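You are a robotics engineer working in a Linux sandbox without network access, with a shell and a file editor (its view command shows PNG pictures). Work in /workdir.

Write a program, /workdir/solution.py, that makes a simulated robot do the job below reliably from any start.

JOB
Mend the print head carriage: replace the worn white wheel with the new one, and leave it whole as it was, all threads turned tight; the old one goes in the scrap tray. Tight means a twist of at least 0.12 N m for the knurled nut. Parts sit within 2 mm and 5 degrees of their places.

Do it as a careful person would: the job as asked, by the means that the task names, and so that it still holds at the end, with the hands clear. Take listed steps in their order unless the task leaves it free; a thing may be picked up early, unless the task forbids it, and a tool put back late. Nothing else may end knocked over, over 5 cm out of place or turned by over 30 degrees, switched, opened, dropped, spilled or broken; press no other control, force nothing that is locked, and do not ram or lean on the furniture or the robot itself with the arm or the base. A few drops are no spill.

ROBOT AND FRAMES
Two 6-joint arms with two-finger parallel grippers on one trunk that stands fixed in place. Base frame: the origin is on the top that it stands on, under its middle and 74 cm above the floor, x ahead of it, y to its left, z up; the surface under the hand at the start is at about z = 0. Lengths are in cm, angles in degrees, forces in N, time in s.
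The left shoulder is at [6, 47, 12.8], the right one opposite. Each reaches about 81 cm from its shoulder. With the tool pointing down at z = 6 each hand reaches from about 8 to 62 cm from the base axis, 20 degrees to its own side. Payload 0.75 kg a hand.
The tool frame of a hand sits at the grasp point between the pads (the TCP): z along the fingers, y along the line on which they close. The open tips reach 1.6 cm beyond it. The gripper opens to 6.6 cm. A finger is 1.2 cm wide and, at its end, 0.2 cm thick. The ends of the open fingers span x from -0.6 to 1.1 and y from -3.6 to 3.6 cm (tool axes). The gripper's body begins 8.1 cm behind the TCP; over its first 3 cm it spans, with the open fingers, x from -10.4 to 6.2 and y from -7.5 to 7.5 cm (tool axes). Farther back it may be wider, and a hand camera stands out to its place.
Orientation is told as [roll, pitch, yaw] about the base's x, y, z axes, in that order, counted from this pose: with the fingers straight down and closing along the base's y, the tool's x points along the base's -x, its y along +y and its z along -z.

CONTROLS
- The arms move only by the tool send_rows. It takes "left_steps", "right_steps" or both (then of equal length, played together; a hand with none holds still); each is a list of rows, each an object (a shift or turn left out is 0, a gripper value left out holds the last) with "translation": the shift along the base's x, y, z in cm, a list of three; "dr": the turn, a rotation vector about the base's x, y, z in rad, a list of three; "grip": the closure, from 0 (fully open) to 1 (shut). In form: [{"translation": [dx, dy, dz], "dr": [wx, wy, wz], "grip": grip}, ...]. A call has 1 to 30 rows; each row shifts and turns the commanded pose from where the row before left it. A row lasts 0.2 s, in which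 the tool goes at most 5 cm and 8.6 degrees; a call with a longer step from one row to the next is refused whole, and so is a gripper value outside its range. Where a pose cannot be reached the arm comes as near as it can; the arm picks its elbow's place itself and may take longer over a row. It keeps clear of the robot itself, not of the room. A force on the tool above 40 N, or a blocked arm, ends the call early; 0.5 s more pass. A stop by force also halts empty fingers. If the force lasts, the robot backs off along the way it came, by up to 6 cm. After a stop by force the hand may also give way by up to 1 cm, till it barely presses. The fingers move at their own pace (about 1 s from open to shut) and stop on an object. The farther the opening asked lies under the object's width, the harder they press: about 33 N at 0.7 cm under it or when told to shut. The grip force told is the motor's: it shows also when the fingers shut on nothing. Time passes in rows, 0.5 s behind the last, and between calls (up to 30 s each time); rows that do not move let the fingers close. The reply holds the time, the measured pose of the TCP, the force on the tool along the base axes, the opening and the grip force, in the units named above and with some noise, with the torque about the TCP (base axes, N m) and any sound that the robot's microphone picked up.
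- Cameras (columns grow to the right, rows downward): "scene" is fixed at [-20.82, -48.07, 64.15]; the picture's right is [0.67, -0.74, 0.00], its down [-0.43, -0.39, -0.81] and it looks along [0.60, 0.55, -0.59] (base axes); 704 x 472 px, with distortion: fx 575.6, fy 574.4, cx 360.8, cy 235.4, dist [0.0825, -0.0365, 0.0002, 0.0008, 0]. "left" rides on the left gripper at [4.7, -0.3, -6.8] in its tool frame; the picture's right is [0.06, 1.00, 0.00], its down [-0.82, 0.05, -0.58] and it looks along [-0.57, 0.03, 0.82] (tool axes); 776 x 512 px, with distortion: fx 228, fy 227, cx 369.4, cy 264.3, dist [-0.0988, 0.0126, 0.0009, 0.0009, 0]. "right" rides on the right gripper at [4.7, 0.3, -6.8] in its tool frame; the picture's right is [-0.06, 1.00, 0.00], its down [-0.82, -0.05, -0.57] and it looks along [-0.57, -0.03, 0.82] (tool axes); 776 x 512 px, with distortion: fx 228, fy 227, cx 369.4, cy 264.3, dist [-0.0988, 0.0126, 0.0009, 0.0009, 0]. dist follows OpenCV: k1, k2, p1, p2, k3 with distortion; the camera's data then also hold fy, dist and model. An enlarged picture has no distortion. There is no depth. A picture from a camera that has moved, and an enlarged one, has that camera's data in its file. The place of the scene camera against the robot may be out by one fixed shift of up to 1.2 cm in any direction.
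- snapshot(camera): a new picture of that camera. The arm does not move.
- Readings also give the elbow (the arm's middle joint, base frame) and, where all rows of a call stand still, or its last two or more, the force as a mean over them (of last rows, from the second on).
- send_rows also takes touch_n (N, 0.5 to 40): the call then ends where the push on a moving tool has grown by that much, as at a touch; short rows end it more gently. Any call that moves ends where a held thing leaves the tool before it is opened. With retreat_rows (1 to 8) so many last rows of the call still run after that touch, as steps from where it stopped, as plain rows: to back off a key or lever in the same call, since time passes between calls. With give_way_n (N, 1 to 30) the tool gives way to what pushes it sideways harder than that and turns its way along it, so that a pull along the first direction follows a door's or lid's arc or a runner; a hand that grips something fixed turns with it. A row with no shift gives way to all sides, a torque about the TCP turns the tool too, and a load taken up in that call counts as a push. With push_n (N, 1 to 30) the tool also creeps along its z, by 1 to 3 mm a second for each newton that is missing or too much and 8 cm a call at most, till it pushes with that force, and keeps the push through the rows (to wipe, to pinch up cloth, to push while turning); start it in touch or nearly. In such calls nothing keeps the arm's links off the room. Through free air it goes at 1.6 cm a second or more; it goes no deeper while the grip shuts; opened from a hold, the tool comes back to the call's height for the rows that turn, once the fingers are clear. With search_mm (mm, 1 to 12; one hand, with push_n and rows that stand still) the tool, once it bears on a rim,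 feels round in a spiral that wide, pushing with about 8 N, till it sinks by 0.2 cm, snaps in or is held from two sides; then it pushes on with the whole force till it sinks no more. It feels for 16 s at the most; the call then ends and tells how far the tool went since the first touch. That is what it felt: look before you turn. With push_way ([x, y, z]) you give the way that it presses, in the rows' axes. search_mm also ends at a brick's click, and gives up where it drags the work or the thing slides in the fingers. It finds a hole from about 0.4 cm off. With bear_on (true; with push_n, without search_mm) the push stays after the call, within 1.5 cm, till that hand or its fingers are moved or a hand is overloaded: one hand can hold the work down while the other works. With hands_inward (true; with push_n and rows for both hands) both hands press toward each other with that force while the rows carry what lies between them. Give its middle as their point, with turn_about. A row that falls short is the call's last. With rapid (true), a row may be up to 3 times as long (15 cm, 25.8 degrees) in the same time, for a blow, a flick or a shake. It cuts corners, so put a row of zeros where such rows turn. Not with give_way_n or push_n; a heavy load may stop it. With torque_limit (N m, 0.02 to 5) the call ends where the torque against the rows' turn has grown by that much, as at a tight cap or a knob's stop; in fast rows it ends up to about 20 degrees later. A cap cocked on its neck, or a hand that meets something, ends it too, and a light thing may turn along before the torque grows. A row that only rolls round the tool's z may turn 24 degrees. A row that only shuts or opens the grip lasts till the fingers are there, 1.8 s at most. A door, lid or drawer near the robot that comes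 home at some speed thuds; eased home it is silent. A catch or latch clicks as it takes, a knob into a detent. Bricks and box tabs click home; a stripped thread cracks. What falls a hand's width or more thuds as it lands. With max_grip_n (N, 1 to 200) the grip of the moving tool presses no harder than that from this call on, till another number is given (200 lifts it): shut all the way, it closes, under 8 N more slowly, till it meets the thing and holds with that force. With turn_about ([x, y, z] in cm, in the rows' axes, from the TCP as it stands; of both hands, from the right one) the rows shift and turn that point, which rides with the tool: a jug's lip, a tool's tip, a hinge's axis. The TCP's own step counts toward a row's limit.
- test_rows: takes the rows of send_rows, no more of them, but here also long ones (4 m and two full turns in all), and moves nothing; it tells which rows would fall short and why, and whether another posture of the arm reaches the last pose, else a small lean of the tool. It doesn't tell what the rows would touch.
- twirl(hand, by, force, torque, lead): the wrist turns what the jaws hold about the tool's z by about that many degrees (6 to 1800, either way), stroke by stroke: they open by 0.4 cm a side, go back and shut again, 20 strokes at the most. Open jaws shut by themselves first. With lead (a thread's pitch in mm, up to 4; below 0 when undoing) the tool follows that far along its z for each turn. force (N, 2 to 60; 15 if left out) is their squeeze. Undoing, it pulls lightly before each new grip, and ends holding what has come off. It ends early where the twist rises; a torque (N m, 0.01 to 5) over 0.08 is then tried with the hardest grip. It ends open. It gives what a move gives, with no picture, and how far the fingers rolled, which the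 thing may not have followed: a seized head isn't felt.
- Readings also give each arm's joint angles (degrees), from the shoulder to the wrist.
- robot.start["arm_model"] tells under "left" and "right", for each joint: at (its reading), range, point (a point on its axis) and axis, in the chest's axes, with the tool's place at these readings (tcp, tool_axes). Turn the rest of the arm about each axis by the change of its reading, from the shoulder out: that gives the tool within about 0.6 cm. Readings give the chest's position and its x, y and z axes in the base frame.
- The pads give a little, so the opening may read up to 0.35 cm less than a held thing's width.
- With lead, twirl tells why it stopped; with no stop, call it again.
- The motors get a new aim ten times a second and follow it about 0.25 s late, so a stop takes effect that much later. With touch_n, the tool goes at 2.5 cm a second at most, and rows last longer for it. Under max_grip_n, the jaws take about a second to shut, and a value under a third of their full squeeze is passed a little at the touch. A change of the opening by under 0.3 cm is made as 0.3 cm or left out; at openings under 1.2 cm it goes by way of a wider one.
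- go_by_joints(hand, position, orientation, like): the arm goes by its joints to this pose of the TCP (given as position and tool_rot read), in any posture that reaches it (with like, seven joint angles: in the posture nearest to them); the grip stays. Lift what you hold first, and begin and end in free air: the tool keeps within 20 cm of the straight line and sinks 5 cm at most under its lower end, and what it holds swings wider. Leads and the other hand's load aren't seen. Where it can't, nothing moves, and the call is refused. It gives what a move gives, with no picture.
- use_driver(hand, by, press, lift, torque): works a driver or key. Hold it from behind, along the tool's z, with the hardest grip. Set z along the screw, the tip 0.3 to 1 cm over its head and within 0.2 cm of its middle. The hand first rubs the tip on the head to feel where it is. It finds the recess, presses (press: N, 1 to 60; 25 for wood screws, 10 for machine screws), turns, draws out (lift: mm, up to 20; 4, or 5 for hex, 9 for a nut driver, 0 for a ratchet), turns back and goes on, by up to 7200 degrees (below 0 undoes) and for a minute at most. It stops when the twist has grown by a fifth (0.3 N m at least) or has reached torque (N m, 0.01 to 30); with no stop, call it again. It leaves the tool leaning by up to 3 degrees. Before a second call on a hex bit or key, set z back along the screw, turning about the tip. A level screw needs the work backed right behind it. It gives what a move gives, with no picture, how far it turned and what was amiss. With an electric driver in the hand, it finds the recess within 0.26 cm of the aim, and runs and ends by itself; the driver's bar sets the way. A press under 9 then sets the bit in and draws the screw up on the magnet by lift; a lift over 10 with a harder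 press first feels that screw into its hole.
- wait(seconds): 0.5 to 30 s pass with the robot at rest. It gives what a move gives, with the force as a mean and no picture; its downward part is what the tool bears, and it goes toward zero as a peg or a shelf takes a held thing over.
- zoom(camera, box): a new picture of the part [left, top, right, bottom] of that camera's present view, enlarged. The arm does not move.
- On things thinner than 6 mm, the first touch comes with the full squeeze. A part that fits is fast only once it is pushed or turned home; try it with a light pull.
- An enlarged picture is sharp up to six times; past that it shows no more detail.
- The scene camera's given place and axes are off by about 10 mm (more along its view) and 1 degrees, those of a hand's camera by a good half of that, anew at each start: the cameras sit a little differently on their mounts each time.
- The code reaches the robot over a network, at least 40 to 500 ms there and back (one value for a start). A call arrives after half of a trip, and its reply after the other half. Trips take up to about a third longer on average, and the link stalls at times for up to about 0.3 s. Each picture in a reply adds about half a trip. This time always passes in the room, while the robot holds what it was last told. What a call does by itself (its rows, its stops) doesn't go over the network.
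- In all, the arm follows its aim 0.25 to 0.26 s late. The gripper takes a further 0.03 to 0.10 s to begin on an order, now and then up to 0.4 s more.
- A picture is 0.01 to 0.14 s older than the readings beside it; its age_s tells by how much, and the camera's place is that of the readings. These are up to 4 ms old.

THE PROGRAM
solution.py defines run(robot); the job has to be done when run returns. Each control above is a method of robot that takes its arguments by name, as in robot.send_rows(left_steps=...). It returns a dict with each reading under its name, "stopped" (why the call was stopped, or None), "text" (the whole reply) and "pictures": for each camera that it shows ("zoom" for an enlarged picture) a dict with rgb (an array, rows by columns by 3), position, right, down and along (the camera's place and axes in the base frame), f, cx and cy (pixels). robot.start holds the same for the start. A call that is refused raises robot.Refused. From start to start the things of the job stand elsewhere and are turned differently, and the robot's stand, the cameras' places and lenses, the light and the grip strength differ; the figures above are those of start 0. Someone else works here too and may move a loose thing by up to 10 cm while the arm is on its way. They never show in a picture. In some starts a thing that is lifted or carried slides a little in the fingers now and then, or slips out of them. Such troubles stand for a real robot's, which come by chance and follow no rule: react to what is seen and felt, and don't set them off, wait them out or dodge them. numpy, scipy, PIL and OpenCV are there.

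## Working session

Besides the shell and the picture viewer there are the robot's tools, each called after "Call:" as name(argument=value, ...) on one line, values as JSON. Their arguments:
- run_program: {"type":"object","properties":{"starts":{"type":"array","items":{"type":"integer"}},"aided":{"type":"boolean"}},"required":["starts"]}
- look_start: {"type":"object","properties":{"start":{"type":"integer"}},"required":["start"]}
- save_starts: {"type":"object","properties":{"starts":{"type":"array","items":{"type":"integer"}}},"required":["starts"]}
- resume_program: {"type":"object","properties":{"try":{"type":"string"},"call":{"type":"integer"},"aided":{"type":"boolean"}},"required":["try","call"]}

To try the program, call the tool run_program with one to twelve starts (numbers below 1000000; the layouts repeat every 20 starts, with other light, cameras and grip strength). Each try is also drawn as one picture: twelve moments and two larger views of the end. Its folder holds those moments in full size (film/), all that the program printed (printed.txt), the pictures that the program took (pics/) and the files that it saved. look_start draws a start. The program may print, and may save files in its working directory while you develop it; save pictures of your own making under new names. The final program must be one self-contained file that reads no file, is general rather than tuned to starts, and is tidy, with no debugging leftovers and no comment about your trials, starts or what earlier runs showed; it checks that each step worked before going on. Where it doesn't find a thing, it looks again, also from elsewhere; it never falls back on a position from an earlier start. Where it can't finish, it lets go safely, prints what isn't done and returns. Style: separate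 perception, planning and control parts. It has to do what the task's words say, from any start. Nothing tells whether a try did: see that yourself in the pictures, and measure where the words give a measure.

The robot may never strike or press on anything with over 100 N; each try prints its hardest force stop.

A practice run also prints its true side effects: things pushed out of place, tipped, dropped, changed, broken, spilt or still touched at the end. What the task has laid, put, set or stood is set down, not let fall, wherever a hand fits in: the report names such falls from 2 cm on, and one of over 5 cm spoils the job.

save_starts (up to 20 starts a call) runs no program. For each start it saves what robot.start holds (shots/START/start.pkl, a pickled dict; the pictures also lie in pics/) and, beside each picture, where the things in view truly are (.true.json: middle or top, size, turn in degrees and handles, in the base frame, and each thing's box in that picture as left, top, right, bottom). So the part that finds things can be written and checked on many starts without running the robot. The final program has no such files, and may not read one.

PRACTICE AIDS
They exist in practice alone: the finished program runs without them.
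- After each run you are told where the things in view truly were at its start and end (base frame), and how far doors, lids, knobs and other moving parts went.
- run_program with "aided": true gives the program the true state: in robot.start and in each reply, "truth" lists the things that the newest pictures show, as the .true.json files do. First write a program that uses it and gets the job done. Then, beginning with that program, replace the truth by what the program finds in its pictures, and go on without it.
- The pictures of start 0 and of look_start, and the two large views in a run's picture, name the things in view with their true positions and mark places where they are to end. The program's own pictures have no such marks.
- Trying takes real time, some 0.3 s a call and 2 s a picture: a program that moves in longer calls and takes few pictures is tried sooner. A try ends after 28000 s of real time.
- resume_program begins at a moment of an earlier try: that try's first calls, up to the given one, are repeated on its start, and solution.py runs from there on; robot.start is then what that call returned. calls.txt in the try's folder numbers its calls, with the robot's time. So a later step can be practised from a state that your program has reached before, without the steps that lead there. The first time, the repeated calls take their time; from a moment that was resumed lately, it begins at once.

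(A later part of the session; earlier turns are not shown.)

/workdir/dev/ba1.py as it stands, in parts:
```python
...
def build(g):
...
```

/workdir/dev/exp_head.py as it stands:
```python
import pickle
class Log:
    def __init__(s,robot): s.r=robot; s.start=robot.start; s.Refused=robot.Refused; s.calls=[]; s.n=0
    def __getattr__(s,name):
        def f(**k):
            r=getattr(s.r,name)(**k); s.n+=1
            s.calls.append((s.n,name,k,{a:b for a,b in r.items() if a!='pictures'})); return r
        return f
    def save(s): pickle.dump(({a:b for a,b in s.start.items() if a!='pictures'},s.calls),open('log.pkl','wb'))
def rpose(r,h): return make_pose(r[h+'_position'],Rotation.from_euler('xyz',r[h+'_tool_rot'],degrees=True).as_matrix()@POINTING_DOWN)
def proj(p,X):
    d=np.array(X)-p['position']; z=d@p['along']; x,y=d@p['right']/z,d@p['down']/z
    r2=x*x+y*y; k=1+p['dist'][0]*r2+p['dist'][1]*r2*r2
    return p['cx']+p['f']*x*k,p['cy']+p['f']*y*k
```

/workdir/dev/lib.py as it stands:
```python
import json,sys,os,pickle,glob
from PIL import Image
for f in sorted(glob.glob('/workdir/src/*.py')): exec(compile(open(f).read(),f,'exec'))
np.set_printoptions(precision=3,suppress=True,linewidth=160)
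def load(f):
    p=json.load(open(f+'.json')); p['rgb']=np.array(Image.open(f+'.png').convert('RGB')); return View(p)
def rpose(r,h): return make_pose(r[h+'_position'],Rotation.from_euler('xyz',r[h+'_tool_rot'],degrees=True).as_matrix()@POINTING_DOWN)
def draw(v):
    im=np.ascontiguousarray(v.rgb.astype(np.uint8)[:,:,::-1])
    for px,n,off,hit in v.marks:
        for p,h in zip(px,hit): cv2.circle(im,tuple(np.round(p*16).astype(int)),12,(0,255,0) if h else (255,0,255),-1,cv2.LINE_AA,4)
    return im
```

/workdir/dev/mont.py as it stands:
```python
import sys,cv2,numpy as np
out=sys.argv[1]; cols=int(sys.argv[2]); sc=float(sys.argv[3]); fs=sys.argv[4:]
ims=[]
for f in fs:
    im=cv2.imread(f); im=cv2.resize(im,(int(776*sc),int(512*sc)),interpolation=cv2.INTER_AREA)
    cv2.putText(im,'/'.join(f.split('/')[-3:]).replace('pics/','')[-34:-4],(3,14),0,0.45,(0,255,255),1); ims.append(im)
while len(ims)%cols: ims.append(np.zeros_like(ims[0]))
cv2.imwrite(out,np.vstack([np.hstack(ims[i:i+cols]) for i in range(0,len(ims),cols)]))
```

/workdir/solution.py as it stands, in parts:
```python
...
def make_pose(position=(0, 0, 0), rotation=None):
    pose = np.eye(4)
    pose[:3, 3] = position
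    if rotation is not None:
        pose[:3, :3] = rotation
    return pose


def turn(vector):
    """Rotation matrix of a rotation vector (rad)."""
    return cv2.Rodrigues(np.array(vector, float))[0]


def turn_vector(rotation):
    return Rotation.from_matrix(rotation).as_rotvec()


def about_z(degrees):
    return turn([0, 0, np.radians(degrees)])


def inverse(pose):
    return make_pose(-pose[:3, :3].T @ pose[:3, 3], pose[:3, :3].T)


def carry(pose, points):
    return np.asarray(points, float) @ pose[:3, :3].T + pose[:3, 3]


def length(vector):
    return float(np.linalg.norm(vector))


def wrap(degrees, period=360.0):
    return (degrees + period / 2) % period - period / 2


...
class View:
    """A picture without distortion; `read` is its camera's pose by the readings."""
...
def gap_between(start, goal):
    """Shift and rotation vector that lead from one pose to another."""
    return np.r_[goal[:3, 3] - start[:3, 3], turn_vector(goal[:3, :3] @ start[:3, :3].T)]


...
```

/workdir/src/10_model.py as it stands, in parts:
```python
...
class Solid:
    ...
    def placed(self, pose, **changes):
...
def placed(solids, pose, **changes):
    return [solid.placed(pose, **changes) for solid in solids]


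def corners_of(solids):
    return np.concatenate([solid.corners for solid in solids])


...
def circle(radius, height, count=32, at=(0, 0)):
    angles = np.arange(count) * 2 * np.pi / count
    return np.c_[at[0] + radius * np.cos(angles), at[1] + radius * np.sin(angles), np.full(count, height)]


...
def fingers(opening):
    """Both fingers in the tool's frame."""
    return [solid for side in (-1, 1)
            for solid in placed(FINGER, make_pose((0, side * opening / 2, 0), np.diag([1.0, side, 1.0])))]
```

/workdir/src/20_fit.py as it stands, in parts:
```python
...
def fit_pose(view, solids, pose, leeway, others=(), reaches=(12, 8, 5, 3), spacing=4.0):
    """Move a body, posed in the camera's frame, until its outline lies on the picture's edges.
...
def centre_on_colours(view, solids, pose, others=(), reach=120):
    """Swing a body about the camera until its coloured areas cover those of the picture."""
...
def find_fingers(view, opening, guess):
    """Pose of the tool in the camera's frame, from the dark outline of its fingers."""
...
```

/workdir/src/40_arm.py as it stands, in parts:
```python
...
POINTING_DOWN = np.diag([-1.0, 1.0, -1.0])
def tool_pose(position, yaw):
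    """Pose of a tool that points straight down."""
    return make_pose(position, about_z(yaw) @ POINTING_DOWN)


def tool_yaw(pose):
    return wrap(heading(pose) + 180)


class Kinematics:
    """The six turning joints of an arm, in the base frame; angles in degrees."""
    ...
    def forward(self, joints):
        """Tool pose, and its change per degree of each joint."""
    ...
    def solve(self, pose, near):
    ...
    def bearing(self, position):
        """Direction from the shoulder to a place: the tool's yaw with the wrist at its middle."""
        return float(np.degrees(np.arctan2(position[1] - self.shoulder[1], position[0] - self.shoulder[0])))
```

```bash
cd /workdir && cat dev/an3.py dev/an4.py | head -120; ls view | head -50
```

```text
src=open('dev/ba1.py').read().split("if __name__")[0]; exec(src)
out=pickle.load(open('dev/an1.pkl','rb')); HE=pickle.load(open('dev/he.pkl','rb'))
P=dict(x0=-.5,x1=.6,t=.2,i=0.0,xb0=-.6,xb1=1.4,tb=1.6,ib=0.0,y0=0.)
def fingers(g,w):
    g=type('G',(),g)
    return [Solid([(x,g.y0+s*(w/2+y),1.6) for x in(g.x0,g.x1) for y in(g.i,g.i+g.t)]+[(x,g.y0+s*(w/2+y),-1.5) for x in(g.xb0,g.xb1) for y in(g.ib,g.ib+g.tb)],BLACK) for s in(-1,1)]
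keys=list(P); x=np.array([P[k] for k in keys]); x00=x.copy(); hk=list(HE); 
V={k:[(load(n),w) for n,w in out[k+('f',)]] for k in hk}; T={k:inverse(HE[k]) for k in hk}; acc=np.zeros((len(hk),6))
for it,reach in enumerate([40,40,30,20,12,8,5,3,3]):
    rows=[];rhs=[];ws=[]
    for j,k in enumerate(hk):
        for m,(v,wd) in enumerate(V[k]):
            S=fingers(dict(zip(keys,x)),wd); ids={id(s):i for i,s in enumerate(S)}
            dS=[[(b.corners-a.corners)/.01 for a,b in zip(S,fingers(dict(zip(keys,x+.01*e)),wd))] for e in np.eye(len(keys))]
            st=Stage(v,[(S,T[k])]); b,X,n,i,o=st.outline(4,2.0); Xb=carry(inverse(T[k]),X); px=v.pixels(X); off,w=find_edges(v,px,n,i,o,reach); w*=Xb[:,2]>-1.0
            g=np.c_[n,-(n*X[:,:2]).sum(1)/X[:,2]]*v.f/X[:,2:]; gb=g@T[k][:3,:3]
            J=np.zeros((len(X),len(keys)+6*len(hk))); J[:,len(keys)+6*j:][:,:6]=np.c_[gb,np.cross(Xb,gb)]
            for mm,(sid,a,bb,s) in enumerate(st.source):
                si=ids[int(sid)]; J[mm,:len(keys)]=[gb[mm]@(d[si][int(a)]*(1-s)+d[si][int(bb)]*s) for d in dS]
            rows.append(J);rhs.append(off);ws.append(w)
            if it==8: cv2.imwrite(f'view/f{j}{m}.png',draw(v,px,n,off,w)); print(np.mean(abs(off[w>.3])<.7).round(2),end=' ')
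    J=np.vstack(rows);off=np.concatenate(rhs);w=np.concatenate(ws); d=np.zeros(J.shape[1])
    pr=np.r_[np.ones(len(keys))*30,np.tile([2e4,2e4,20,1e8,1e8,1e3],len(hk))]
    for kk in range(10):
        ww=w/(1+((off-J@d)/max(.6,reach*.5*.7**kk))**2); H=(J.T*ww)@J+np.diag(pr)
        d=np.linalg.solve(H,(J.T*ww)@off+pr*np.r_[x00-x,-acc.ravel()])
    x+=d[:len(keys)]; e=d[len(keys):].reshape(-1,6); acc+=e
    for j,k in enumerate(hk): T[k]=T[k]@make_pose(e[j,:3],turn(e[j,3:]))
print({k:round(float(a),3) for k,a in zip(keys,x)}); print(acc*[1,1,1,57.3,57.3,57.3])
for k in hk:
    st,_=pickle.load(open(f'runs/004_start{k[0]}/log.pkl','rb')); R,C,Tt,q,f=out[k][3]; g=gap_between(inverse(Tt)@R,inverse(T[k])); print(k,g[:3],np.degrees(g[3:]))
exec(open('dev/lib.py').read()); exec(open('src/40_arm.py').read()); exec(open('dev/exp_head.py').read())
for s in(1,5,9):
  st,calls=pickle.load(open(f'runs/004_start{s}/log.pkl','rb'))
  for h in('right','left'):
    K=Kinematics(st,h); cmd=rpose(st,h); cmd[:3,:3]=POINTING_DOWN; L=[];Tq=[];DQ=[];prev=None
    for n,name,k,r in calls:
        if name!='send_rows' or h+'_steps' not in k: continue
        for row in k[h+'_steps']:
            cmd=make_pose(cmd[:3,3]+row.get('translation',[0,0,0]),turn(row.get('dr',[0,0,0]))@cmd[:3,:3])
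        q0=np.array(r[h+'_joint angles'])[K.JOINTS]; q=K.solve(rpose(r,h),q0); qc=K.solve(cmd,q0)
        J=K.forward(q)[1]*57.3; J[:3]/=100
        L.append(qc-q); Tq.append(J.T@np.r_[r[h+'_ft_force'],r[h+'_moment']]); DQ.append(q-prev if prev is not None else q*0); prev=q
    L,Tq,DQ=map(np.array,(L,Tq,DQ)); print(s,h)
    fit=[np.polyfit(Tq[:,j],L[:,j],1) for j in range(6)]
    print('  deg/Nm',np.array([f[0] for f in fit]),'zero at',np.array([f[1] for f in fit]),'\n  res deg',np.array([np.std(L[:,j]-np.polyval(fit[j],Tq[:,j])) for j in range(6)]))
    for sg in(1,-1): print('  lag',sg,' '.join('%5.2f(%.2f)'%(np.mean(L[sg*DQ[:,j]>.3,j]),np.std(L[sg*DQ[:,j]>.3,j])) if (sg*DQ[:,j]>.3).any() else '-' for j in range(6)))
for l,t,d in list(zip(L,Tq,DQ))[1:22]: print(l.round(2),t.round(2),d.round(1))
all_right0.png
all_right1.png
all_scene0.png
all_scene1.png
f0.png
f00.png
f01.png
f02.png
f03.png
f1.png
f10.png
f11.png
f12.png
f13.png
f2.png
f20.png
f21.png
f22.png
f23.png
f3.png
f30.png
f31.png
f32.png
f33.png
f4.png
f40.png
f41.png
f42.png
f43.png
f5.png
f50.png
f51.png
f52.png
f53.png
f6.png
f7.png
f8.png
f9.png
m.png
```

```bash
cd /workdir && cat dev/an2.py; python3 - <<'E'
import pickle
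s=pickle.load(open('shots/5/start.pkl','rb'))
print([k for k in s]); print(s['arm_model']['right']); print({k:v for k,v in s['pictures']['right'].items() if k!='rgb'})
E
ls runs/004_start5/pics | head -8; python3 dev/mont.py view/m.png 2 0.7 $(ls runs/004_start5/pics/*_zoom.png | sed -n '1p;4p;9p;20p')
```

```text
exec(open('dev/lib.py').read()); exec(open('src/40_arm.py').read()); exec(open('dev/exp_head.py').read())
from scipy.optimize import least_squares
out=pickle.load(open('dev/an1.pkl','rb')); HE={}
for key,L in out.items():
    if len(key)==3: continue
    s,h=key; st,_=pickle.load(open(f'runs/004_start{s}/log.pkl','rb')); K=Kinematics(st,h)
    Ms=[inverse(T)@R for R,C,T,q,f in L]; M=make_pose(np.mean([m[:3,3] for m in Ms],0),Rotation.from_matrix([m[:3,:3] for m in Ms]).mean().as_matrix())
    Q=[K.solve(R@inverse(M),q[K.JOINTS]) for R,C,T,q,f in L]
    def he(x): return make_pose(M[:3,3]+x[5:8],turn(np.radians(x[8:11]))@M[:3,:3])
    def res(x):
        r=[]
        for (R,C,T,_,f),q in zip(L,Q):
            A=make_pose(x[11:14])@K.forward(q+np.r_[x[:5],0])[0]@he(x); g=gap_between(A,C); r+=[g[:3],np.degrees(g[3:])*.3]
        return np.r_[np.concatenate(r),x[:5]*.003,x[5:8]*.03,x[8:11]*.02,x[11:]*.03]
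    so=least_squares(res,np.zeros(14)); r=so.fun[:-14].reshape(-1,6)
    print(key,'dq',so.x[:5],'he',so.x[5:8],so.x[8:11],'base',so.x[11:],'\n    rms',r.std(0), 'mount sd',np.std([m[:3,3] for m in Ms],0),M[:3,3])
    HE[key]=he(so.x)
pickle.dump(HE,open('dev/he.pkl','wb'))
['stopped', 'text', 'time', 'left_position', 'left_tool_rot', 'left_ft_force', 'left_moment', 'left_grip_width', 'left_grasp_force', 'left_joint angles', 'left_elbow', 'right_position', 'right_tool_rot', 'right_ft_force', 'right_moment', 'right_grip_width', 'right_grasp_force', 'right_joint angles', 'right_elbow', 'chest position', 'chest axes', 'pictures', 'arm_model']
{'at': [50.58, 8.57, 0.0, 77.79, 0.09, 94.9, 50.15], 'range': [[-175.0, 175.0], [-104.0, 70.0], [0.0, 0.0], [2.0, 178.0], [-175.0, 175.0], [-105.0, 126.0], [-175.0, 175.0]], 'point': [[6.0, -47.0, -4.8], [6.0, -47.0, 0.0], [6.0, -47.0, 0.0], [12.58, -39.0, 28.78], [25.25, -23.58, 30.05], [31.59, -15.87, 30.69], [31.43, -16.04, 20.21]], 'axis': [[0.0, 0.0, 1.0], [-0.7725, 0.635, 0.0], [0.0, 0.0, 0.0], [-0.7725, 0.635, 0.0], [0.6337, 0.7709, 0.0635], [-0.7726, 0.6349, 0.0015], [-0.0151, -0.016, -0.9998]], 'slides': [False, False, False, False, False, False, False], 'tcp': [31.3, -16.19, 10.72], 'tool_axes': [[-0.9999, -0.0067, 0.0144], [-0.0069, 0.9999, -0.0159], [-0.0143, -0.016, -0.9998]]}
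{'position': array([ 26.61, -15.81,  30.43]), 'right': array([ 0.0543,  0.9984, -0.0176]), 'down': array([ 0.8247, -0.0349,  0.5645]), 'along': array([ 0.563 , -0.0452, -0.8253]), 'f': 228.0, 'cx': 369.4, 'cy': 264.3, 'fy': 227.0, 'dist': array([-0.0988,  0.0126,  0.0009,  0.0009,  0.    ]), 'model': 'radial', 'age_s': 0.033}
000_left.json
000_left.png
000_right.json
000_right.png
000_scene.json
000_scene.png
005_zoom.json
005_zoom.png
```

View /workdir/view/m.png

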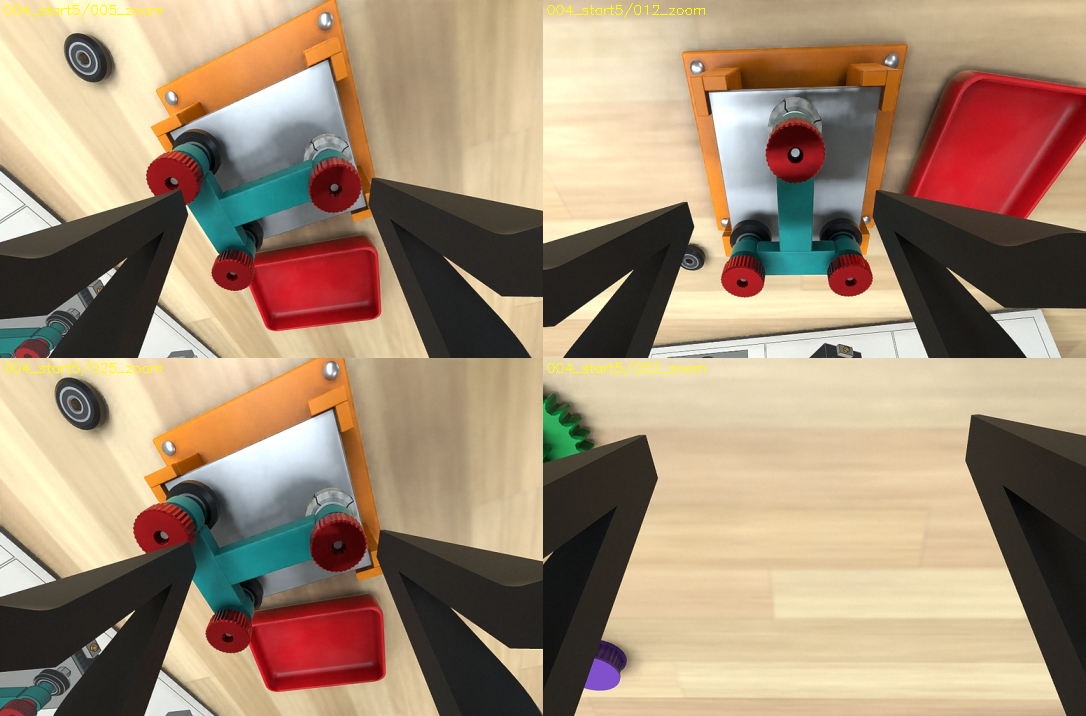

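```bash
cd /workdir && cat >> src/40_arm.py <<'E'

class Arm:
    """An arm that is steered by true poses.

    The readings are off by an offset in each joint and a shift of the base; both are learnt from
    pictures. Each joint sticks within a dead band of its aim, so the aim leads the wanted motion."""

    DEAD_BAND = np.array([0.28, 0.7, 0.35, 0.25, 0.2, 0.15])
    SAG = np.array([0, -1.2, 0, 0, 0, 0])
    FIRST_DOUBT = np.array([1.5, 1.5, 1.5, 2.5, 2.5, 2.5, 0.3, 0.3, 0.3])
    DRIFT = np.array([0.02, 0.03, 0.03, 0.03, 0.03, 0.03, 0.01, 0.01, 0.01])

    def __init__(self, robot, side):
        self.robot, self.side = robot, side
        self.chain = Kinematics(robot.start, side)
        self.lens = robot.start["pictures"][side]
        self.errors, self.doubt = np.zeros(9), np.diag(self.FIRST_DOUBT ** 2)
        self.slack = np.zeros(6)
        self.note(robot.start)
        self.mount = inverse(self.chain.forward(self.joints)[0]) @ View(self.lens).read
        self.last_fix = self.joints

    def note(self, reply):
        self.reply = reply
        angles = Rotation.from_euler("xyz", self.reading("tool_rot"), degrees=True)
        read = make_pose(self.reading("position"), angles.as_matrix() @ POINTING_DOWN)
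        self.joints = self.chain.solve(read, np.array(self.reading("joint angles"))[self.chain.JOINTS])
        self.opening = float(self.reading("grip_width"))
        return reply

    def reading(self, name):
        return self.reply[self.side + "_" + name]

    def pose_at(self, joints):
        return make_pose(self.errors[6:]) @ self.chain.forward(joints + self.errors[:6])[0]

    def joints_for(self, pose, near):
        return self.chain.solve(make_pose(-self.errors[6:]) @ pose, near + self.errors[:6]) - self.errors[:6]

    @property
    def pose(self):
        return self.pose_at(self.joints)

    @property
    def camera(self):
        return self.pose @ self.mount

    def learn(self, pose, spread):
        """Take in a measured true pose of the tool; `spread` is the covariance of its shift and turn."""
        travelled = np.abs(self.joints - self.last_fix)[:5].sum()
        doubt = self.doubt + np.diag(self.DRIFT ** 2) * (1 + travelled / 10)
        slope = np.c_[self.chain.forward(self.joints + self.errors[:6])[1], np.eye(6, 3)]
        gain = doubt @ slope.T @ np.linalg.inv(slope @ doubt @ slope.T + spread)
        before = self.errors
        for _ in range(3):
            self.errors = before + gain @ (gap_between(self.pose, pose) + slope @ (self.errors - before))
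        self.doubt, self.last_fix = doubt - gain @ slope @ doubt, self.joints

    def zoom(self, points, margin=0.0):
        """An enlarged view of these true points, with a margin in cm."""
        local = carry(inverse(self.camera), points)
        depth = np.maximum(local[:, 2:], 2.0)
        flat = np.concatenate([(local[:, :2] + side * margin) / depth for side in (-1, 1)]).clip(-1.6, 1.6)
        square = (flat ** 2).sum(axis=1, keepdims=True)
        bent = flat * (1 + self.lens["dist"][0] * square + self.lens["dist"][1] * square ** 2)
        pixels = bent * self.lens["f"] + [self.lens["cx"], self.lens["cy"]]
        size = np.array(self.lens["rgb"].shape[1::-1])
        half = size * np.clip((np.ptp(pixels, axis=0) / size).max(), 1 / 6, 0.98) / 2
        middle = np.clip((pixels.min(axis=0) + pixels.max(axis=0)) / 2, half, size - half)
        box = [int(round(value)) for value in (*(middle - half), *(middle + half))]
        return View(self.robot.zoom(camera=self.side, box=box)["pictures"]["zoom"])

    def snapshot(self):
        return View(self.robot.snapshot(camera=self.side)["pictures"][self.side])

    def send(self, aims, grip=None, free=True, **options):
        """Play one row for each aim (joint angles), and keep track of the slack in the joints."""
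        start = self.joints + self.SAG + self.slack
        poses = [self.chain.forward(aim)[0] for aim in [start, *aims]]
        steps = [gap_between(a, b) for a, b in zip(poses, poses[1:])]
        rows = [{"translation": step[:3].tolist(), "dr": step[3:].tolist()} for step in steps]
        if grip is not None:
            rows[0]["grip"] = float(grip)
        reply = self.note(self.robot.send_rows(**{self.side + "_steps": rows}, **options))
        self.slack = aims[-1] - self.SAG - self.joints
        #DEV
        self.raw = self.slack.copy()
        #END
        if reply["stopped"]:
            self.slack = np.zeros(6)
        elif free:
            self.slack = self.slack.clip(-1.2 * self.DEAD_BAND, 1.2 * self.DEAD_BAND)
        return reply

    def follow(self, poses, lead=1.0, **options):
        """Lead the tool through true poses, one for each row."""
        path = [self.joints]
        for pose in poses:
            path.append(self.joints_for(pose, path[-1]))
        aims = []
        for index in range(1, len(path)):
            way = path[index] - path[max(0, index - 4)]
            aims.append(path[index] + self.SAG + lead * self.DEAD_BAND * np.clip(way / 0.06, -1, 1))
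        for first in range(0, len(aims), 30):
            reply = self.send(aims[first:first + 30], **options)
            if reply["stopped"]:
                break
        return reply

    def line(self, start, goal, step):
        """Poses along a straight line; the wrist turns the way that its range allows."""
        gap = gap_between(start, goal)
        bearings = [self.chain.bearing(pose[:3, 3]) for pose in (start, goal)]
        wrists = [wrap(bearing - tool_yaw(pose)) for bearing, pose in zip(bearings, (start, goal))]
        spin = wrap(bearings[1] - bearings[0]) - (wrists[1] - wrists[0])
        rest = turn_vector(about_z(-spin) @ goal[:3, :3] @ start[:3, :3].T)
        count = int(max(1, np.ceil(length(gap[:3]) / step), np.ceil((abs(spin) + np.degrees(length(rest))) / 7)))
        return [make_pose(start[:3, 3] + share * gap[:3], about_z(share * spin) @ turn(share * rest) @ start[:3, :3])
                for share in np.arange(1, count + 1) / count]

    def move(self, *goals, step=2.5, **options):
        """Go through these true poses along straight lines."""
        stops = [self.pose, *goals]
        return self.follow([pose for a, b in zip(stops, stops[1:]) for pose in self.line(a, b, step)], **options)

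    def settle(self, goal, within=0.05, tries=6, **options):
        """Correct the pose until the tool rests at the goal; gives the distance that is left."""
        for _ in range(tries):
            gap = gap_between(self.pose, goal)
            if length(gap[:3] * [1, 1, 0.5]) < within and np.degrees(length(gap[3:])) < 0.7:
                break
            self.move(goal, step=0.5, **options)
        return length(gap_between(self.pose, goal)[:3])

    def rest(self, rows=1, **options):
        """Hold still, with no pull on any joint."""
        return self.send([self.joints + self.SAG] * rows, **options)

    def open_to(self, opening, **options):
        return self.note(self.robot.send_rows(
            **{self.side + "_steps": [{"grip": float(np.clip(1 - opening / 6.6, 0, 1))}]}, **options))
E
cat > dev/build.py <<'E'
"""build.py final | build.py dev [extra.py]"""
import sys,glob,re
mode=sys.argv[1]
text=''.join(open(f).read() for f in sorted(glob.glob('/workdir/src/*.py')))
if mode=='final':
    text=re.sub(r'(?ms)^[ ]*#DEV\n.*?^[ ]*#END\n','',text)
else:
    text+='\n'+open('/workdir/dev/hooks.py').read()
    for f in sys.argv[2:]: text+='\n'+open(f).read()
compile(text,'solution.py','exec')
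open('/workdir/solution.py','w').write(text)
print(len(text.splitlines()),'lines')
E
cat > dev/hooks.py <<'E'
import pickle
np.set_printoptions(precision=2,suppress=True,linewidth=170)
class Log:
    def __init__(s,robot): s.r=robot; s.start=robot.start; s.Refused=robot.Refused; s.calls=[]; s.n=0; s.truth={}
    def __getattr__(s,name):
        def f(**k):
            r=getattr(s.r,name)(**k); s.n+=1
            s.calls.append((s.n,name,k,{a:b for a,b in r.items() if a!='pictures'})); return r
        return f
    def save(s): pickle.dump(({a:b for a,b in s.start.items() if a!='pictures'},s.calls),open('log.pkl','wb'))
def draw(v):
    im=np.ascontiguousarray(v.rgb.astype(np.uint8)[:,:,::-1])
    for px,n,off,hit in v.marks:
        for p,h in zip(px,hit): cv2.circle(im,tuple(np.round(p*16).astype(int)),12,(0,255,0) if h else (255,0,255),-1,cv2.LINE_AA,4)
    return im
_shown=[0]
def show(v,name):
    _shown[0]+=1; cv2.imwrite('v%03d_%s.jpg'%(_shown[0],name),draw(v))
def deg(g): return np.r_[g[:3]*10,np.degrees(g[3:])]
E
cat > dev/e1.py <<'E'
def truth_of(r,name): 
    t=r['truth']; t=t if isinstance(t,list) else sum(t.values(),[])
    return [x for x in t if x['name']==name]
def calibrate(arm):
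    arm.open_to(4.0)
    v=arm.zoom(carry(arm.pose,corners_of(fingers(4.0)[::2])),0.9); f=find_fingers(v,arm.opening,inverse(arm.mount)); show(v,'f')
    print('fingers',round(f.share,2),f.count,deg(gap_between(arm.mount,inverse(f.pose)))); arm.mount=inverse(f.pose)
def fix(arm,F,solids,coarse=False,margin=0.5,name='fix'):
    v=arm.zoom(carry(F,corners_of(solids)),margin); T=inverse(arm.camera)@F
    oth=placed(fingers(arm.opening),inverse(arm.mount))
    if coarse: T,_=centre_on_colours(v,solids,T,oth)
    f=fit_pose(v,solids,T,(2,2,2,5,5,5),oth,reaches=(25,20,12,8,5,3) if coarse else (10,6,3))
    tool=F@inverse(f.pose)@inverse(arm.mount)
    A=np.eye(6); r=tool[:3,3]-F[:3,3]; A[:3,3:]=-np.cross(np.eye(3),r).T.T*-1
    R=np.kron(np.eye(2),F[:3,:3]); A[:3,3:]=np.cross(np.eye(3),r).T
    S=A@R@f.spread@R.T@A.T+np.diag([.005,.005,.005,.0005,.0005,.0005])**2
    print(name,round(f.share,2),f.count,deg(gap_between(arm.pose,tool)),deg(np.sqrt(np.diag(S))))
    arm.learn(tool,S); show(v,name); return v
def run(robot):
    robot=Log(robot)
    try: main(robot)
    finally: robot.save()
def whole(nuts=(0,1,2),brace=True,worn=True):
    s=CRADLE+CARRIAGE
    for i,st in enumerate(STUDS):
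        if i or worn: s=s+placed(WHEEL if i else WORN_WHEEL,make_pose((*st,WHEEL_SEAT)))
        if i in nuts: s=s+placed(NUT,make_pose((*st,NUT_SEAT)))
    if brace: s=s+placed(BRACE,make_pose((0,0,BRACE_SEAT)))
    return s
def main(robot):
    c=truth_of(robot.start,'spare print head')[0]['centre']; F=make_pose((c[0],c[1],0))
    arm=Arm(robot,'right' if c[1]<=0 else 'left'); sg=-1 if arm.side=='right' else 1
    arm.move(tool_pose((16,sg*24,14),0)); calibrate(arm)
    S=whole()
    arm.move(tool_pose((c[0]-3,c[1],17),0)); fix(arm,F,S,True,2.0)
    for i in (0,1,2):
        g=tool_pose(carry(F,(*STUDS[i],13)),0)
        arm.move(g); fix(arm,F,S)
        for k in range(6):
            e=deg(gap_between(arm.pose,g)); arm.move(g,step=.5); print('   ',e,arm.raw)
        print('   ',deg(gap_between(arm.pose,g))); arm.rest(); print('  rest',deg(gap_between(arm.pose,g))); arm.rest(10); print('  rest',deg(gap_between(arm.pose,g)))
    g=tool_pose(carry(F,(*STUDS[0],13)),0); arm.move(g); arm.settle(g); fix(arm,F,S); arm.settle(g)
    g=tool_pose(carry(F,(*STUDS[0],10.6)),0); arm.move(g,step=.5); print(deg(gap_between(arm.pose,g))); arm.settle(g); fix(arm,F,S); arm.settle(g); print(deg(gap_between(arm.pose,g)))
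    arm.rest()
    for k in range(3):
        r=arm.note(robot.twirl(hand=arm.side,by=-1800,lead=-0.8)); print(r['text'])
        print(deg(gap_between(arm.pose,g))); fix(arm,F,S)
        if arm.opening<2.2: break
E
python3 dev/build.py dev dev/e1.py
```

```text
635 lines
```

Call:
run_program(starts=[5], aided=true)

```text
start 5: the program ran to its end; ended at 293 s after 65 calls; force stops 0; side effects: none; picture: runs/006_start5/film.png
truly, at the start (base frame, cm): wheel middle [32.5, -9.0, 0.5], turned -155.0 degrees; wheel middle [27.0, 2.6, 6.0], turned -90.0 degrees; wheel middle [27.0, -2.6, 6.0], turned -90.0 degrees; wheel brace middle [24.0, 0.0, 7.4], turned -90.0 degrees; knurled nut middle [21.0, 0.0, 9.1], turned -90.0 degrees; knurled nut middle [27.0, 2.6, 9.1], turned -90.0 degrees; knurled nut middle [27.0, -2.6, 9.1], turned -90.0 degrees; worn white wheel middle [21.0, 0.0, 6.0], turned -90.0 degrees; scrap top [25.4, 12.3, 0.4], turned 172.0 degrees; scrap tray middle [25.4, 12.3, 1.1], turned 172.0 degrees; carriage leaflet middle [52.0, 4.7, 13.3], turned -81.0 degrees; spare print head middle [24.0, 0.0, 5.3], turned -90.0 degrees; motor pinion middle [29.0, -37.0, 0.7], turned -90.0 degrees; belt pulley middle [36.5, -37.5, 0.7], turned -90.0 degrees; double gear middle [21.0, -36.0, 1.2], turned -90.0 degrees; output gear middle [30.0, -45.0, 2.0], turned -90.0 degrees
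truly, at the end (base frame, cm): wheel middle [32.5, -9.0, 0.5], turned -155.0 degrees; wheel middle [27.0, 2.6, 6.0], turned -90.0 degrees; wheel middle [27.0, -2.6, 6.0], turned -90.0 degrees; wheel brace middle [24.0, 0.0, 7.4], turned -89.0 degrees; knurled nut middle [21.0, 0.0, 9.1], turned 76.0 degrees; knurled nut middle [27.0, 2.6, 9.1], turned -89.0 degrees; knurled nut middle [27.0, -2.6, 9.1], turned -89.0 degrees; worn white wheel middle [21.0, 0.0, 6.0], turned -89.0 degrees; scrap top [25.4, 12.3, 0.4], turned 172.0 degrees; spare print head middle [24.0, 0.0, 5.3], turned -89.0 degrees; scrap tray middle [25.4, 12.3, 1.1], turned 172.0 degrees; carriage leaflet middle [52.0, 4.7, 13.3], turned -81.0 degrees; double gear middle [21.0, -36.0, 1.2], turned -90.0 degrees; motor pinion middle [29.0, -37.0, 0.7], turned -90.0 degrees; belt pulley middle [36.5, -37.5, 0.7], turned -90.0 degrees
_force: 0.1
left_joint angles: [52.0, 16.6, 0.0, 66.5, -0.1, 97.9, 51.5]
left_elbow: [14.81, 35.8, 39.9]
right_position: [21.2, -0.49, 10.19]
right_tool_rot: [-1.5, -1.2, -113.8]
right_ft_force: [-1.4, -2.6, -0.8]
right_mean force: [-0.51, -1.4, -0.35]
right_moment: [0.13, -0.05, 0.02]
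right_grip_width: 6.61
right_grasp_force: 0.0
right_joint angles: [71.2, 29.3, 0.0, 72.0, 1.6, 79.7, -175.3]
right_elbow: [12.4, -28.2, 36.1]
chest position: [-0.0, 0.01, 12.79]
chest axes: [[1.0, 0.0, 0.0], [0.0, 1.0, 0.0], [0.0, 0.0, 1.0]]
fingers rolled: -197.0
strokes: 5
[ -0.25  -1.21   6.18  -0.77   1.45 110.91]
fix 0.86 638 [ 0.81  0.43  0.23 -0.14  0.27 -0.18] [0.14 0.13 0.17 0.09 0.13 0.1 ]
time: 217.4
left_position: [32.93, 12.59, 23.49]
left_tool_rot: [0.9, 0.6, -0.4]
left_ft_force: [0.3, -0.2, -0.1]
left_mean force: [0.03, 0.15, -0.17]
left_moment: [0.0, 0.01, -0.01]
left_grip_width: 6.61
left_grasp_force: 0.0
left_joint angles: [52.0, 16.6, 0.0, 66.5, -0.1, 97.9, 51.5]
left_elbow: [14.81, 35.8, 39.9]
right_position: [20.83, -0.17, 10.07]
right_tool_rot: [-0.2, -1.4, -112.7]
right_ft_force: [-0.2, -1.7, 2.0]
right_mean force: [0.04, -0.94, 2.61]
right_moment: [0.02, 0.04, -0.03]
right_grip_width: 6.61
right_grasp_force: 0.0
right_joint angles: [72.3, 30.1, 0.0, 71.0, 0.3, 80.3, -175.1]
right_elbow: [12.09, -27.8, 35.8]
chest position: [-0.0, 0.01, 12.79]
chest axes: [[1.0, 0.0, 0.0], [0.0, 1.0, 0.0], [0.0, 0.0, 1.0]]
fingers rolled: -18.0
strokes: 2
[  2.89  -4.83   7.1   -1.38   2.83 109.85]
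fix 0.76 540 [-0.42  0.3  -0.52 -0.14  0.1  -0.19] [0.14 0.15 0.18 0.11 0.13 0.11]
time: 292.4
left_position: [32.93, 12.59, 23.49]
left_tool_rot: [0.9, 0.6, -0.4]
left_ft_force: [-0.2, -0.2, 0.3]
left_mean force: [-0.21, -0.04, -0.02]
left_moment: [0.01, 0.01, -0.03]
left_grip_width: 6.61
left_grasp_force: 0.1
left_joint angles: [52.0, 16.6, 0.0, 66.5, -0.1, 97.9, 51.5]
left_elbow: [14.81, 35.8, 39.9]
right_position: [20.88, -0.22, 10.09]
right_tool_rot: [0.7, -2.0, -112.2]
right_ft_force: [0.7, 1.9, 2.9]
right_mean force: [0.75, 1.79, 2.31]
right_moment: [0.05, -0.07, -0.05]
right_grip_width: 6.57
right_grasp_force: 0.1
right_joint angles: [72.6, 30.5, 0.0, 70.3, -0.6, 81.2, -175.2]
right_elbow: [12.12, -27.59, 35.59]
chest position: [-0.0, 0.01, 12.79]
chest axes: [[1.0, 0.0, 0.0], [0.0, 1.0, 0.0], [0.0, 0.0, 1.0]]
fingers rolled: -3.0
strokes: 3
[  2.74  -4.51   7.35  -1.29   4.13 109.37]
fix 0.82 580 [ 0.37  0.24 -0.12  0.05  0.08 -0.27] [0.14 0.15 0.18 0.11 0.13 0.12]
```

```bash
cd /workdir && grep -v '^left_\|^chest\|elbow' runs/006_start5/printed.txt | cut -c1-220; python3 - <<'E'
import pickle
st,calls=pickle.load(open('runs/006_start5/log.pkl','rb'))
for n,name,k,r in calls:
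    if name=='twirl': print(n,{a:b for a,b in r.items() if a not in('truth','text') and not a.startswith('left')})
E
python3 dev/mont.py view/m.png 2 0.8 $(ls runs/006_start5/v*.jpg | tail -4)
```

```text
fingers 0.99 187 [-2.21  1.78 -9.42  0.2   0.07  0.16]
fix 0.92 560 [-1.29  7.08 -1.39 -0.12 -3.07  2.3 ] [0.36 0.24 0.25 0.1  0.14 0.12]
fix 0.93 634 [-0.46 -0.77 -0.69 -0.04  0.07 -0.05] [0.21 0.15 0.18 0.1  0.11 0.09]
    [ 0.54 -3.57  3.87  0.31 -0.2   0.28] [-0.38 -1.24  0.84 -0.12 -0.55 -0.54]
    [ 0.17 -0.88  2.11  0.42 -0.    0.27] [-0.28 -0.28 -0.49  0.15  0.58 -0.29]
    [ 0.55  0.65  0.79 -0.37  0.01  0.16] [-0.    1.15 -1.19 -0.09  0.07 -0.15]
    [ 0.84  3.85  0.48  0.54 -0.   -0.04] [-0.1   1.01 -0.84 -0.01  0.16  0.06]
    [ 1.04  0.45 -0.17 -0.26 -0.19 -0.02] [ 0.04  0.86 -0.28 -0.    0.21  0.14]
    [-0.96 -0.03 -1.75 -0.15  0.31 -0.01] [ 0.06  0.65  0.54 -0.08 -0.04  0.05]
    [ 0.66 -0.76 -0.54 -0.16 -0.29 -0.  ]
  rest [ 0.39 -1.67 -0.55 -0.36 -0.19 -0.  ]
  rest [ 0.68 -1.58 -1.15 -0.36 -0.19  0.  ]
fix 0.9 805 [-0.17 -0.7   0.21  0.   -0.29 -0.  ] [0.14 0.14 0.19 0.08 0.09 0.07]
    [-3.36 -0.15 -2.82 -0.44  0.43  0.18] [ 0.41  0.9  -0.06  0.06  0.16  0.24]
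    [ 0.41  1.85  0.39  0.14 -0.28  0.06] [ 0.38  0.67 -0.62 -0.18 -0.42  0.29]
    [-0.1   2.34  1.66  0.55 -0.19 -0.05] [ 0.38 -0.4  -0.63 -0.02  0.24  0.23]
    [-0.13 -0.36  1.49 -0.26 -0.17  0.06] [ 0.24 -0.04 -0.12 -0.12 -0.05  0.32]
    [-0.17 -0.02 -1.38  0.05  0.12 -0.22] [-0.26  0.2   0.71  0.09  0.12  0.2 ]
    [ 0.01 -2.93 -1.55 -0.65  0.14 -0.11] [-0.36 -0.56  0.57 -0.21  0.03  0.17]
    [ 0.35 -0.51 -0.45  0.05  0.02 -0.13]
  rest [ 0.35 -0.3  -0.46  0.05  0.02 -0.13]
  rest [ 0.45 -0.41 -0.55  0.05  0.02 -0.13]
fix 0.89 763 [ 0.19  0.11  0.29  0.11 -0.11 -0.01] [0.14 0.14 0.18 0.08 0.09 0.08]
    [ 1.19  0.98  1.91  0.34 -0.08  0.01] [-0.27  0.33  0.1  -0.08 -0.07 -0.2 ]
    [ 0.72 -0.92  1.09  0.04 -0.37  0.05] [ 0.06 -0.96  0.85 -0.21 -0.48 -0.17]
    [-0.49 -0.56 -0.19  0.05  0.03  0.05] [ 0.06 -0.95  0.57  0.22  0.34 -0.21]
    [-1.36 -2.26  1.18 -0.45  0.24  0.13] [ 0.09 -0.89  0.05 -0.11  0.64 -0.19]
    [ 0.83 -0.9   3.37 -0.06 -0.27  0.02] [-0.08 -0.86 -0.59 -0.29 -0.01 -0.12]
    [ 0.68  1.4   2.76  0.55 -0.28  0.02] [ 0.05 -0.84 -0.01 -0.19 -0.57 -0.07]
    [-0.01  0.15 -0.48  0.15 -0.08  0.05]
  rest [ 0.21 -0.65 -0.97 -0.15 -0.07  0.05]
  rest [ 0.33 -1.65 -0.95 -0.35 -0.17  0.06]
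fix 0.93 650 [-0.14  0.03 -0.24 -0.13  0.22 -0.02] [0.22 0.15 0.18 0.09 0.11 0.1 ]
[-0.19 -0.59 -2.01 -0.29  0.11 -0.13]
fix 0.92 617 [0.17 0.25 0.1  0.02 0.04 0.  ] [0.18 0.12 0.16 0.1  0.11 0.1 ]
[-0.11 -0.09 -0.3  -0.03 -0.    0.16]
time: 143.7
right_position: [21.2, -0.49, 10.19]
right_tool_rot: [-1.5, -1.2, -113.8]
right_ft_force: [-1.4, -2.6, -0.8]
right_mean force: [-0.51, -1.4, -0.35]
right_moment: [0.13, -0.05, 0.02]
right_grip_width: 6.61
right_grasp_force: 0.0
right_joint angles: [71.2, 29.3, 0.0, 72.0, 1.6, 79.7, -175.3]
fingers rolled: -197.0
strokes: 5
[ -0.25  -1.21   6.18  -0.77   1.45 110.91]
fix 0.86 638 [ 0.81  0.43  0.23 -0.14  0.27 -0.18] [0.14 0.13 0.17 0.09 0.13 0.1 ]
time: 217.4
right_position: [20.83, -0.17, 10.07]
right_tool_rot: [-0.2, -1.4, -112.7]
right_ft_force: [-0.2, -1.7, 2.0]
right_mean force: [0.04, -0.94, 2.61]
right_moment: [0.02, 0.04, -0.03]
right_grip_width: 6.61
right_grasp_force: 0.0
right_joint angles: [72.3, 30.1, 0.0, 71.0, 0.3, 80.3, -175.1]
fingers rolled: -18.0
strokes: 2
[  2.89  -4.83   7.1   -1.38   2.83 109.85]
fix 0.76 540 [-0.42  0.3  -0.52 -0.14  0.1  -0.19] [0.14 0.15 0.18 0.11 0.13 0.11]
time: 292.4
right_position: [20.88, -0.22, 10.09]
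right_tool_rot: [0.7, -2.0, -112.2]
right_ft_force: [0.7, 1.9, 2.9]
right_mean force: [0.75, 1.79, 2.31]
right_moment: [0.05, -0.07, -0.05]
right_grip_width: 6.57
right_grasp_force: 0.1
right_joint angles: [72.6, 30.5, 0.0, 70.3, -0.6, 81.2, -175.2]
fingers rolled: -3.0
strokes: 3
[  2.74  -4.51   7.35  -1.29   4.13 109.37]
fix 0.82 580 [ 0.37  0.24 -0.12  0.05  0.08 -0.27] [0.14 0.15 0.18 0.11 0.13 0.12]
60 {'stopped': None, 'time': 143.7, 'right_position': [21.2, -0.49, 10.19], 'right_tool_rot': [-1.5, -1.2, -113.8], 'right_ft_force': [-1.4, -2.6, -0.8], 'right_mean force': [-0.51, -1.4, -0.35], 'right_moment': [0.13, -0.05, 0.02], 'right_grip_width': 6.61, 'right_grasp_force': 0.0, 'right_joint angles': [71.2, 29.3, 0.0, 72.0, 1.6, 79.7, -175.3], 'right_elbow': [12.4, -28.2, 36.1], 'chest position': [-0.0, 0.01, 12.79], 'chest axes': [[1.0, 0.0, 0.0], [0.0, 1.0, 0.0], [0.0, 0.0, 1.0]], 'fingers rolled': -197.0, 'strokes': 5}
62 {'stopped': None, 'time': 217.4, 'right_position': [20.83, -0.17, 10.07], 'right_tool_rot': [-0.2, -1.4, -112.7], 'right_ft_force': [-0.2, -1.7, 2.0], 'right_mean force': [0.04, -0.94, 2.61], 'right_moment': [0.02, 0.04, -0.03], 'right_grip_width': 6.61, 'right_grasp_force': 0.0, 'right_joint angles': [72.3, 30.1, 0.0, 71.0, 0.3, 80.3, -175.1], 'right_elbow': [12.09, -27.8, 35.8], 'chest position': [-0.0, 0.01, 12.79], 'chest axes': [[1.0, 0.0, 0.0], [0.0, 1.0, 0.0], [0.0, 0.0, 1.0]], 'fingers rolled': -18.0, 'strokes': 2}
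64 {'stopped': None, 'time': 292.4, 'right_position': [20.88, -0.22, 10.09], 'right_tool_rot': [0.7, -2.0, -112.2], 'right_ft_force': [0.7, 1.9, 2.9], 'right_mean force': [0.75, 1.79, 2.31], 'right_moment': [0.05, -0.07, -0.05], 'right_grip_width': 6.57, 'right_grasp_force': 0.1, 'right_joint angles': [72.6, 30.5, 0.0, 70.3, -0.6, 81.2, -175.2], 'right_elbow': [12.12, -27.59, 35.59], 'chest position': [-0.0, 0.01, 12.79], 'chest axes': [[1.0, 0.0, 0.0], [0.0, 1.0, 0.0], [0.0, 0.0, 1.0]], 'fingers rolled': -3.0, 'strokes': 3}
```

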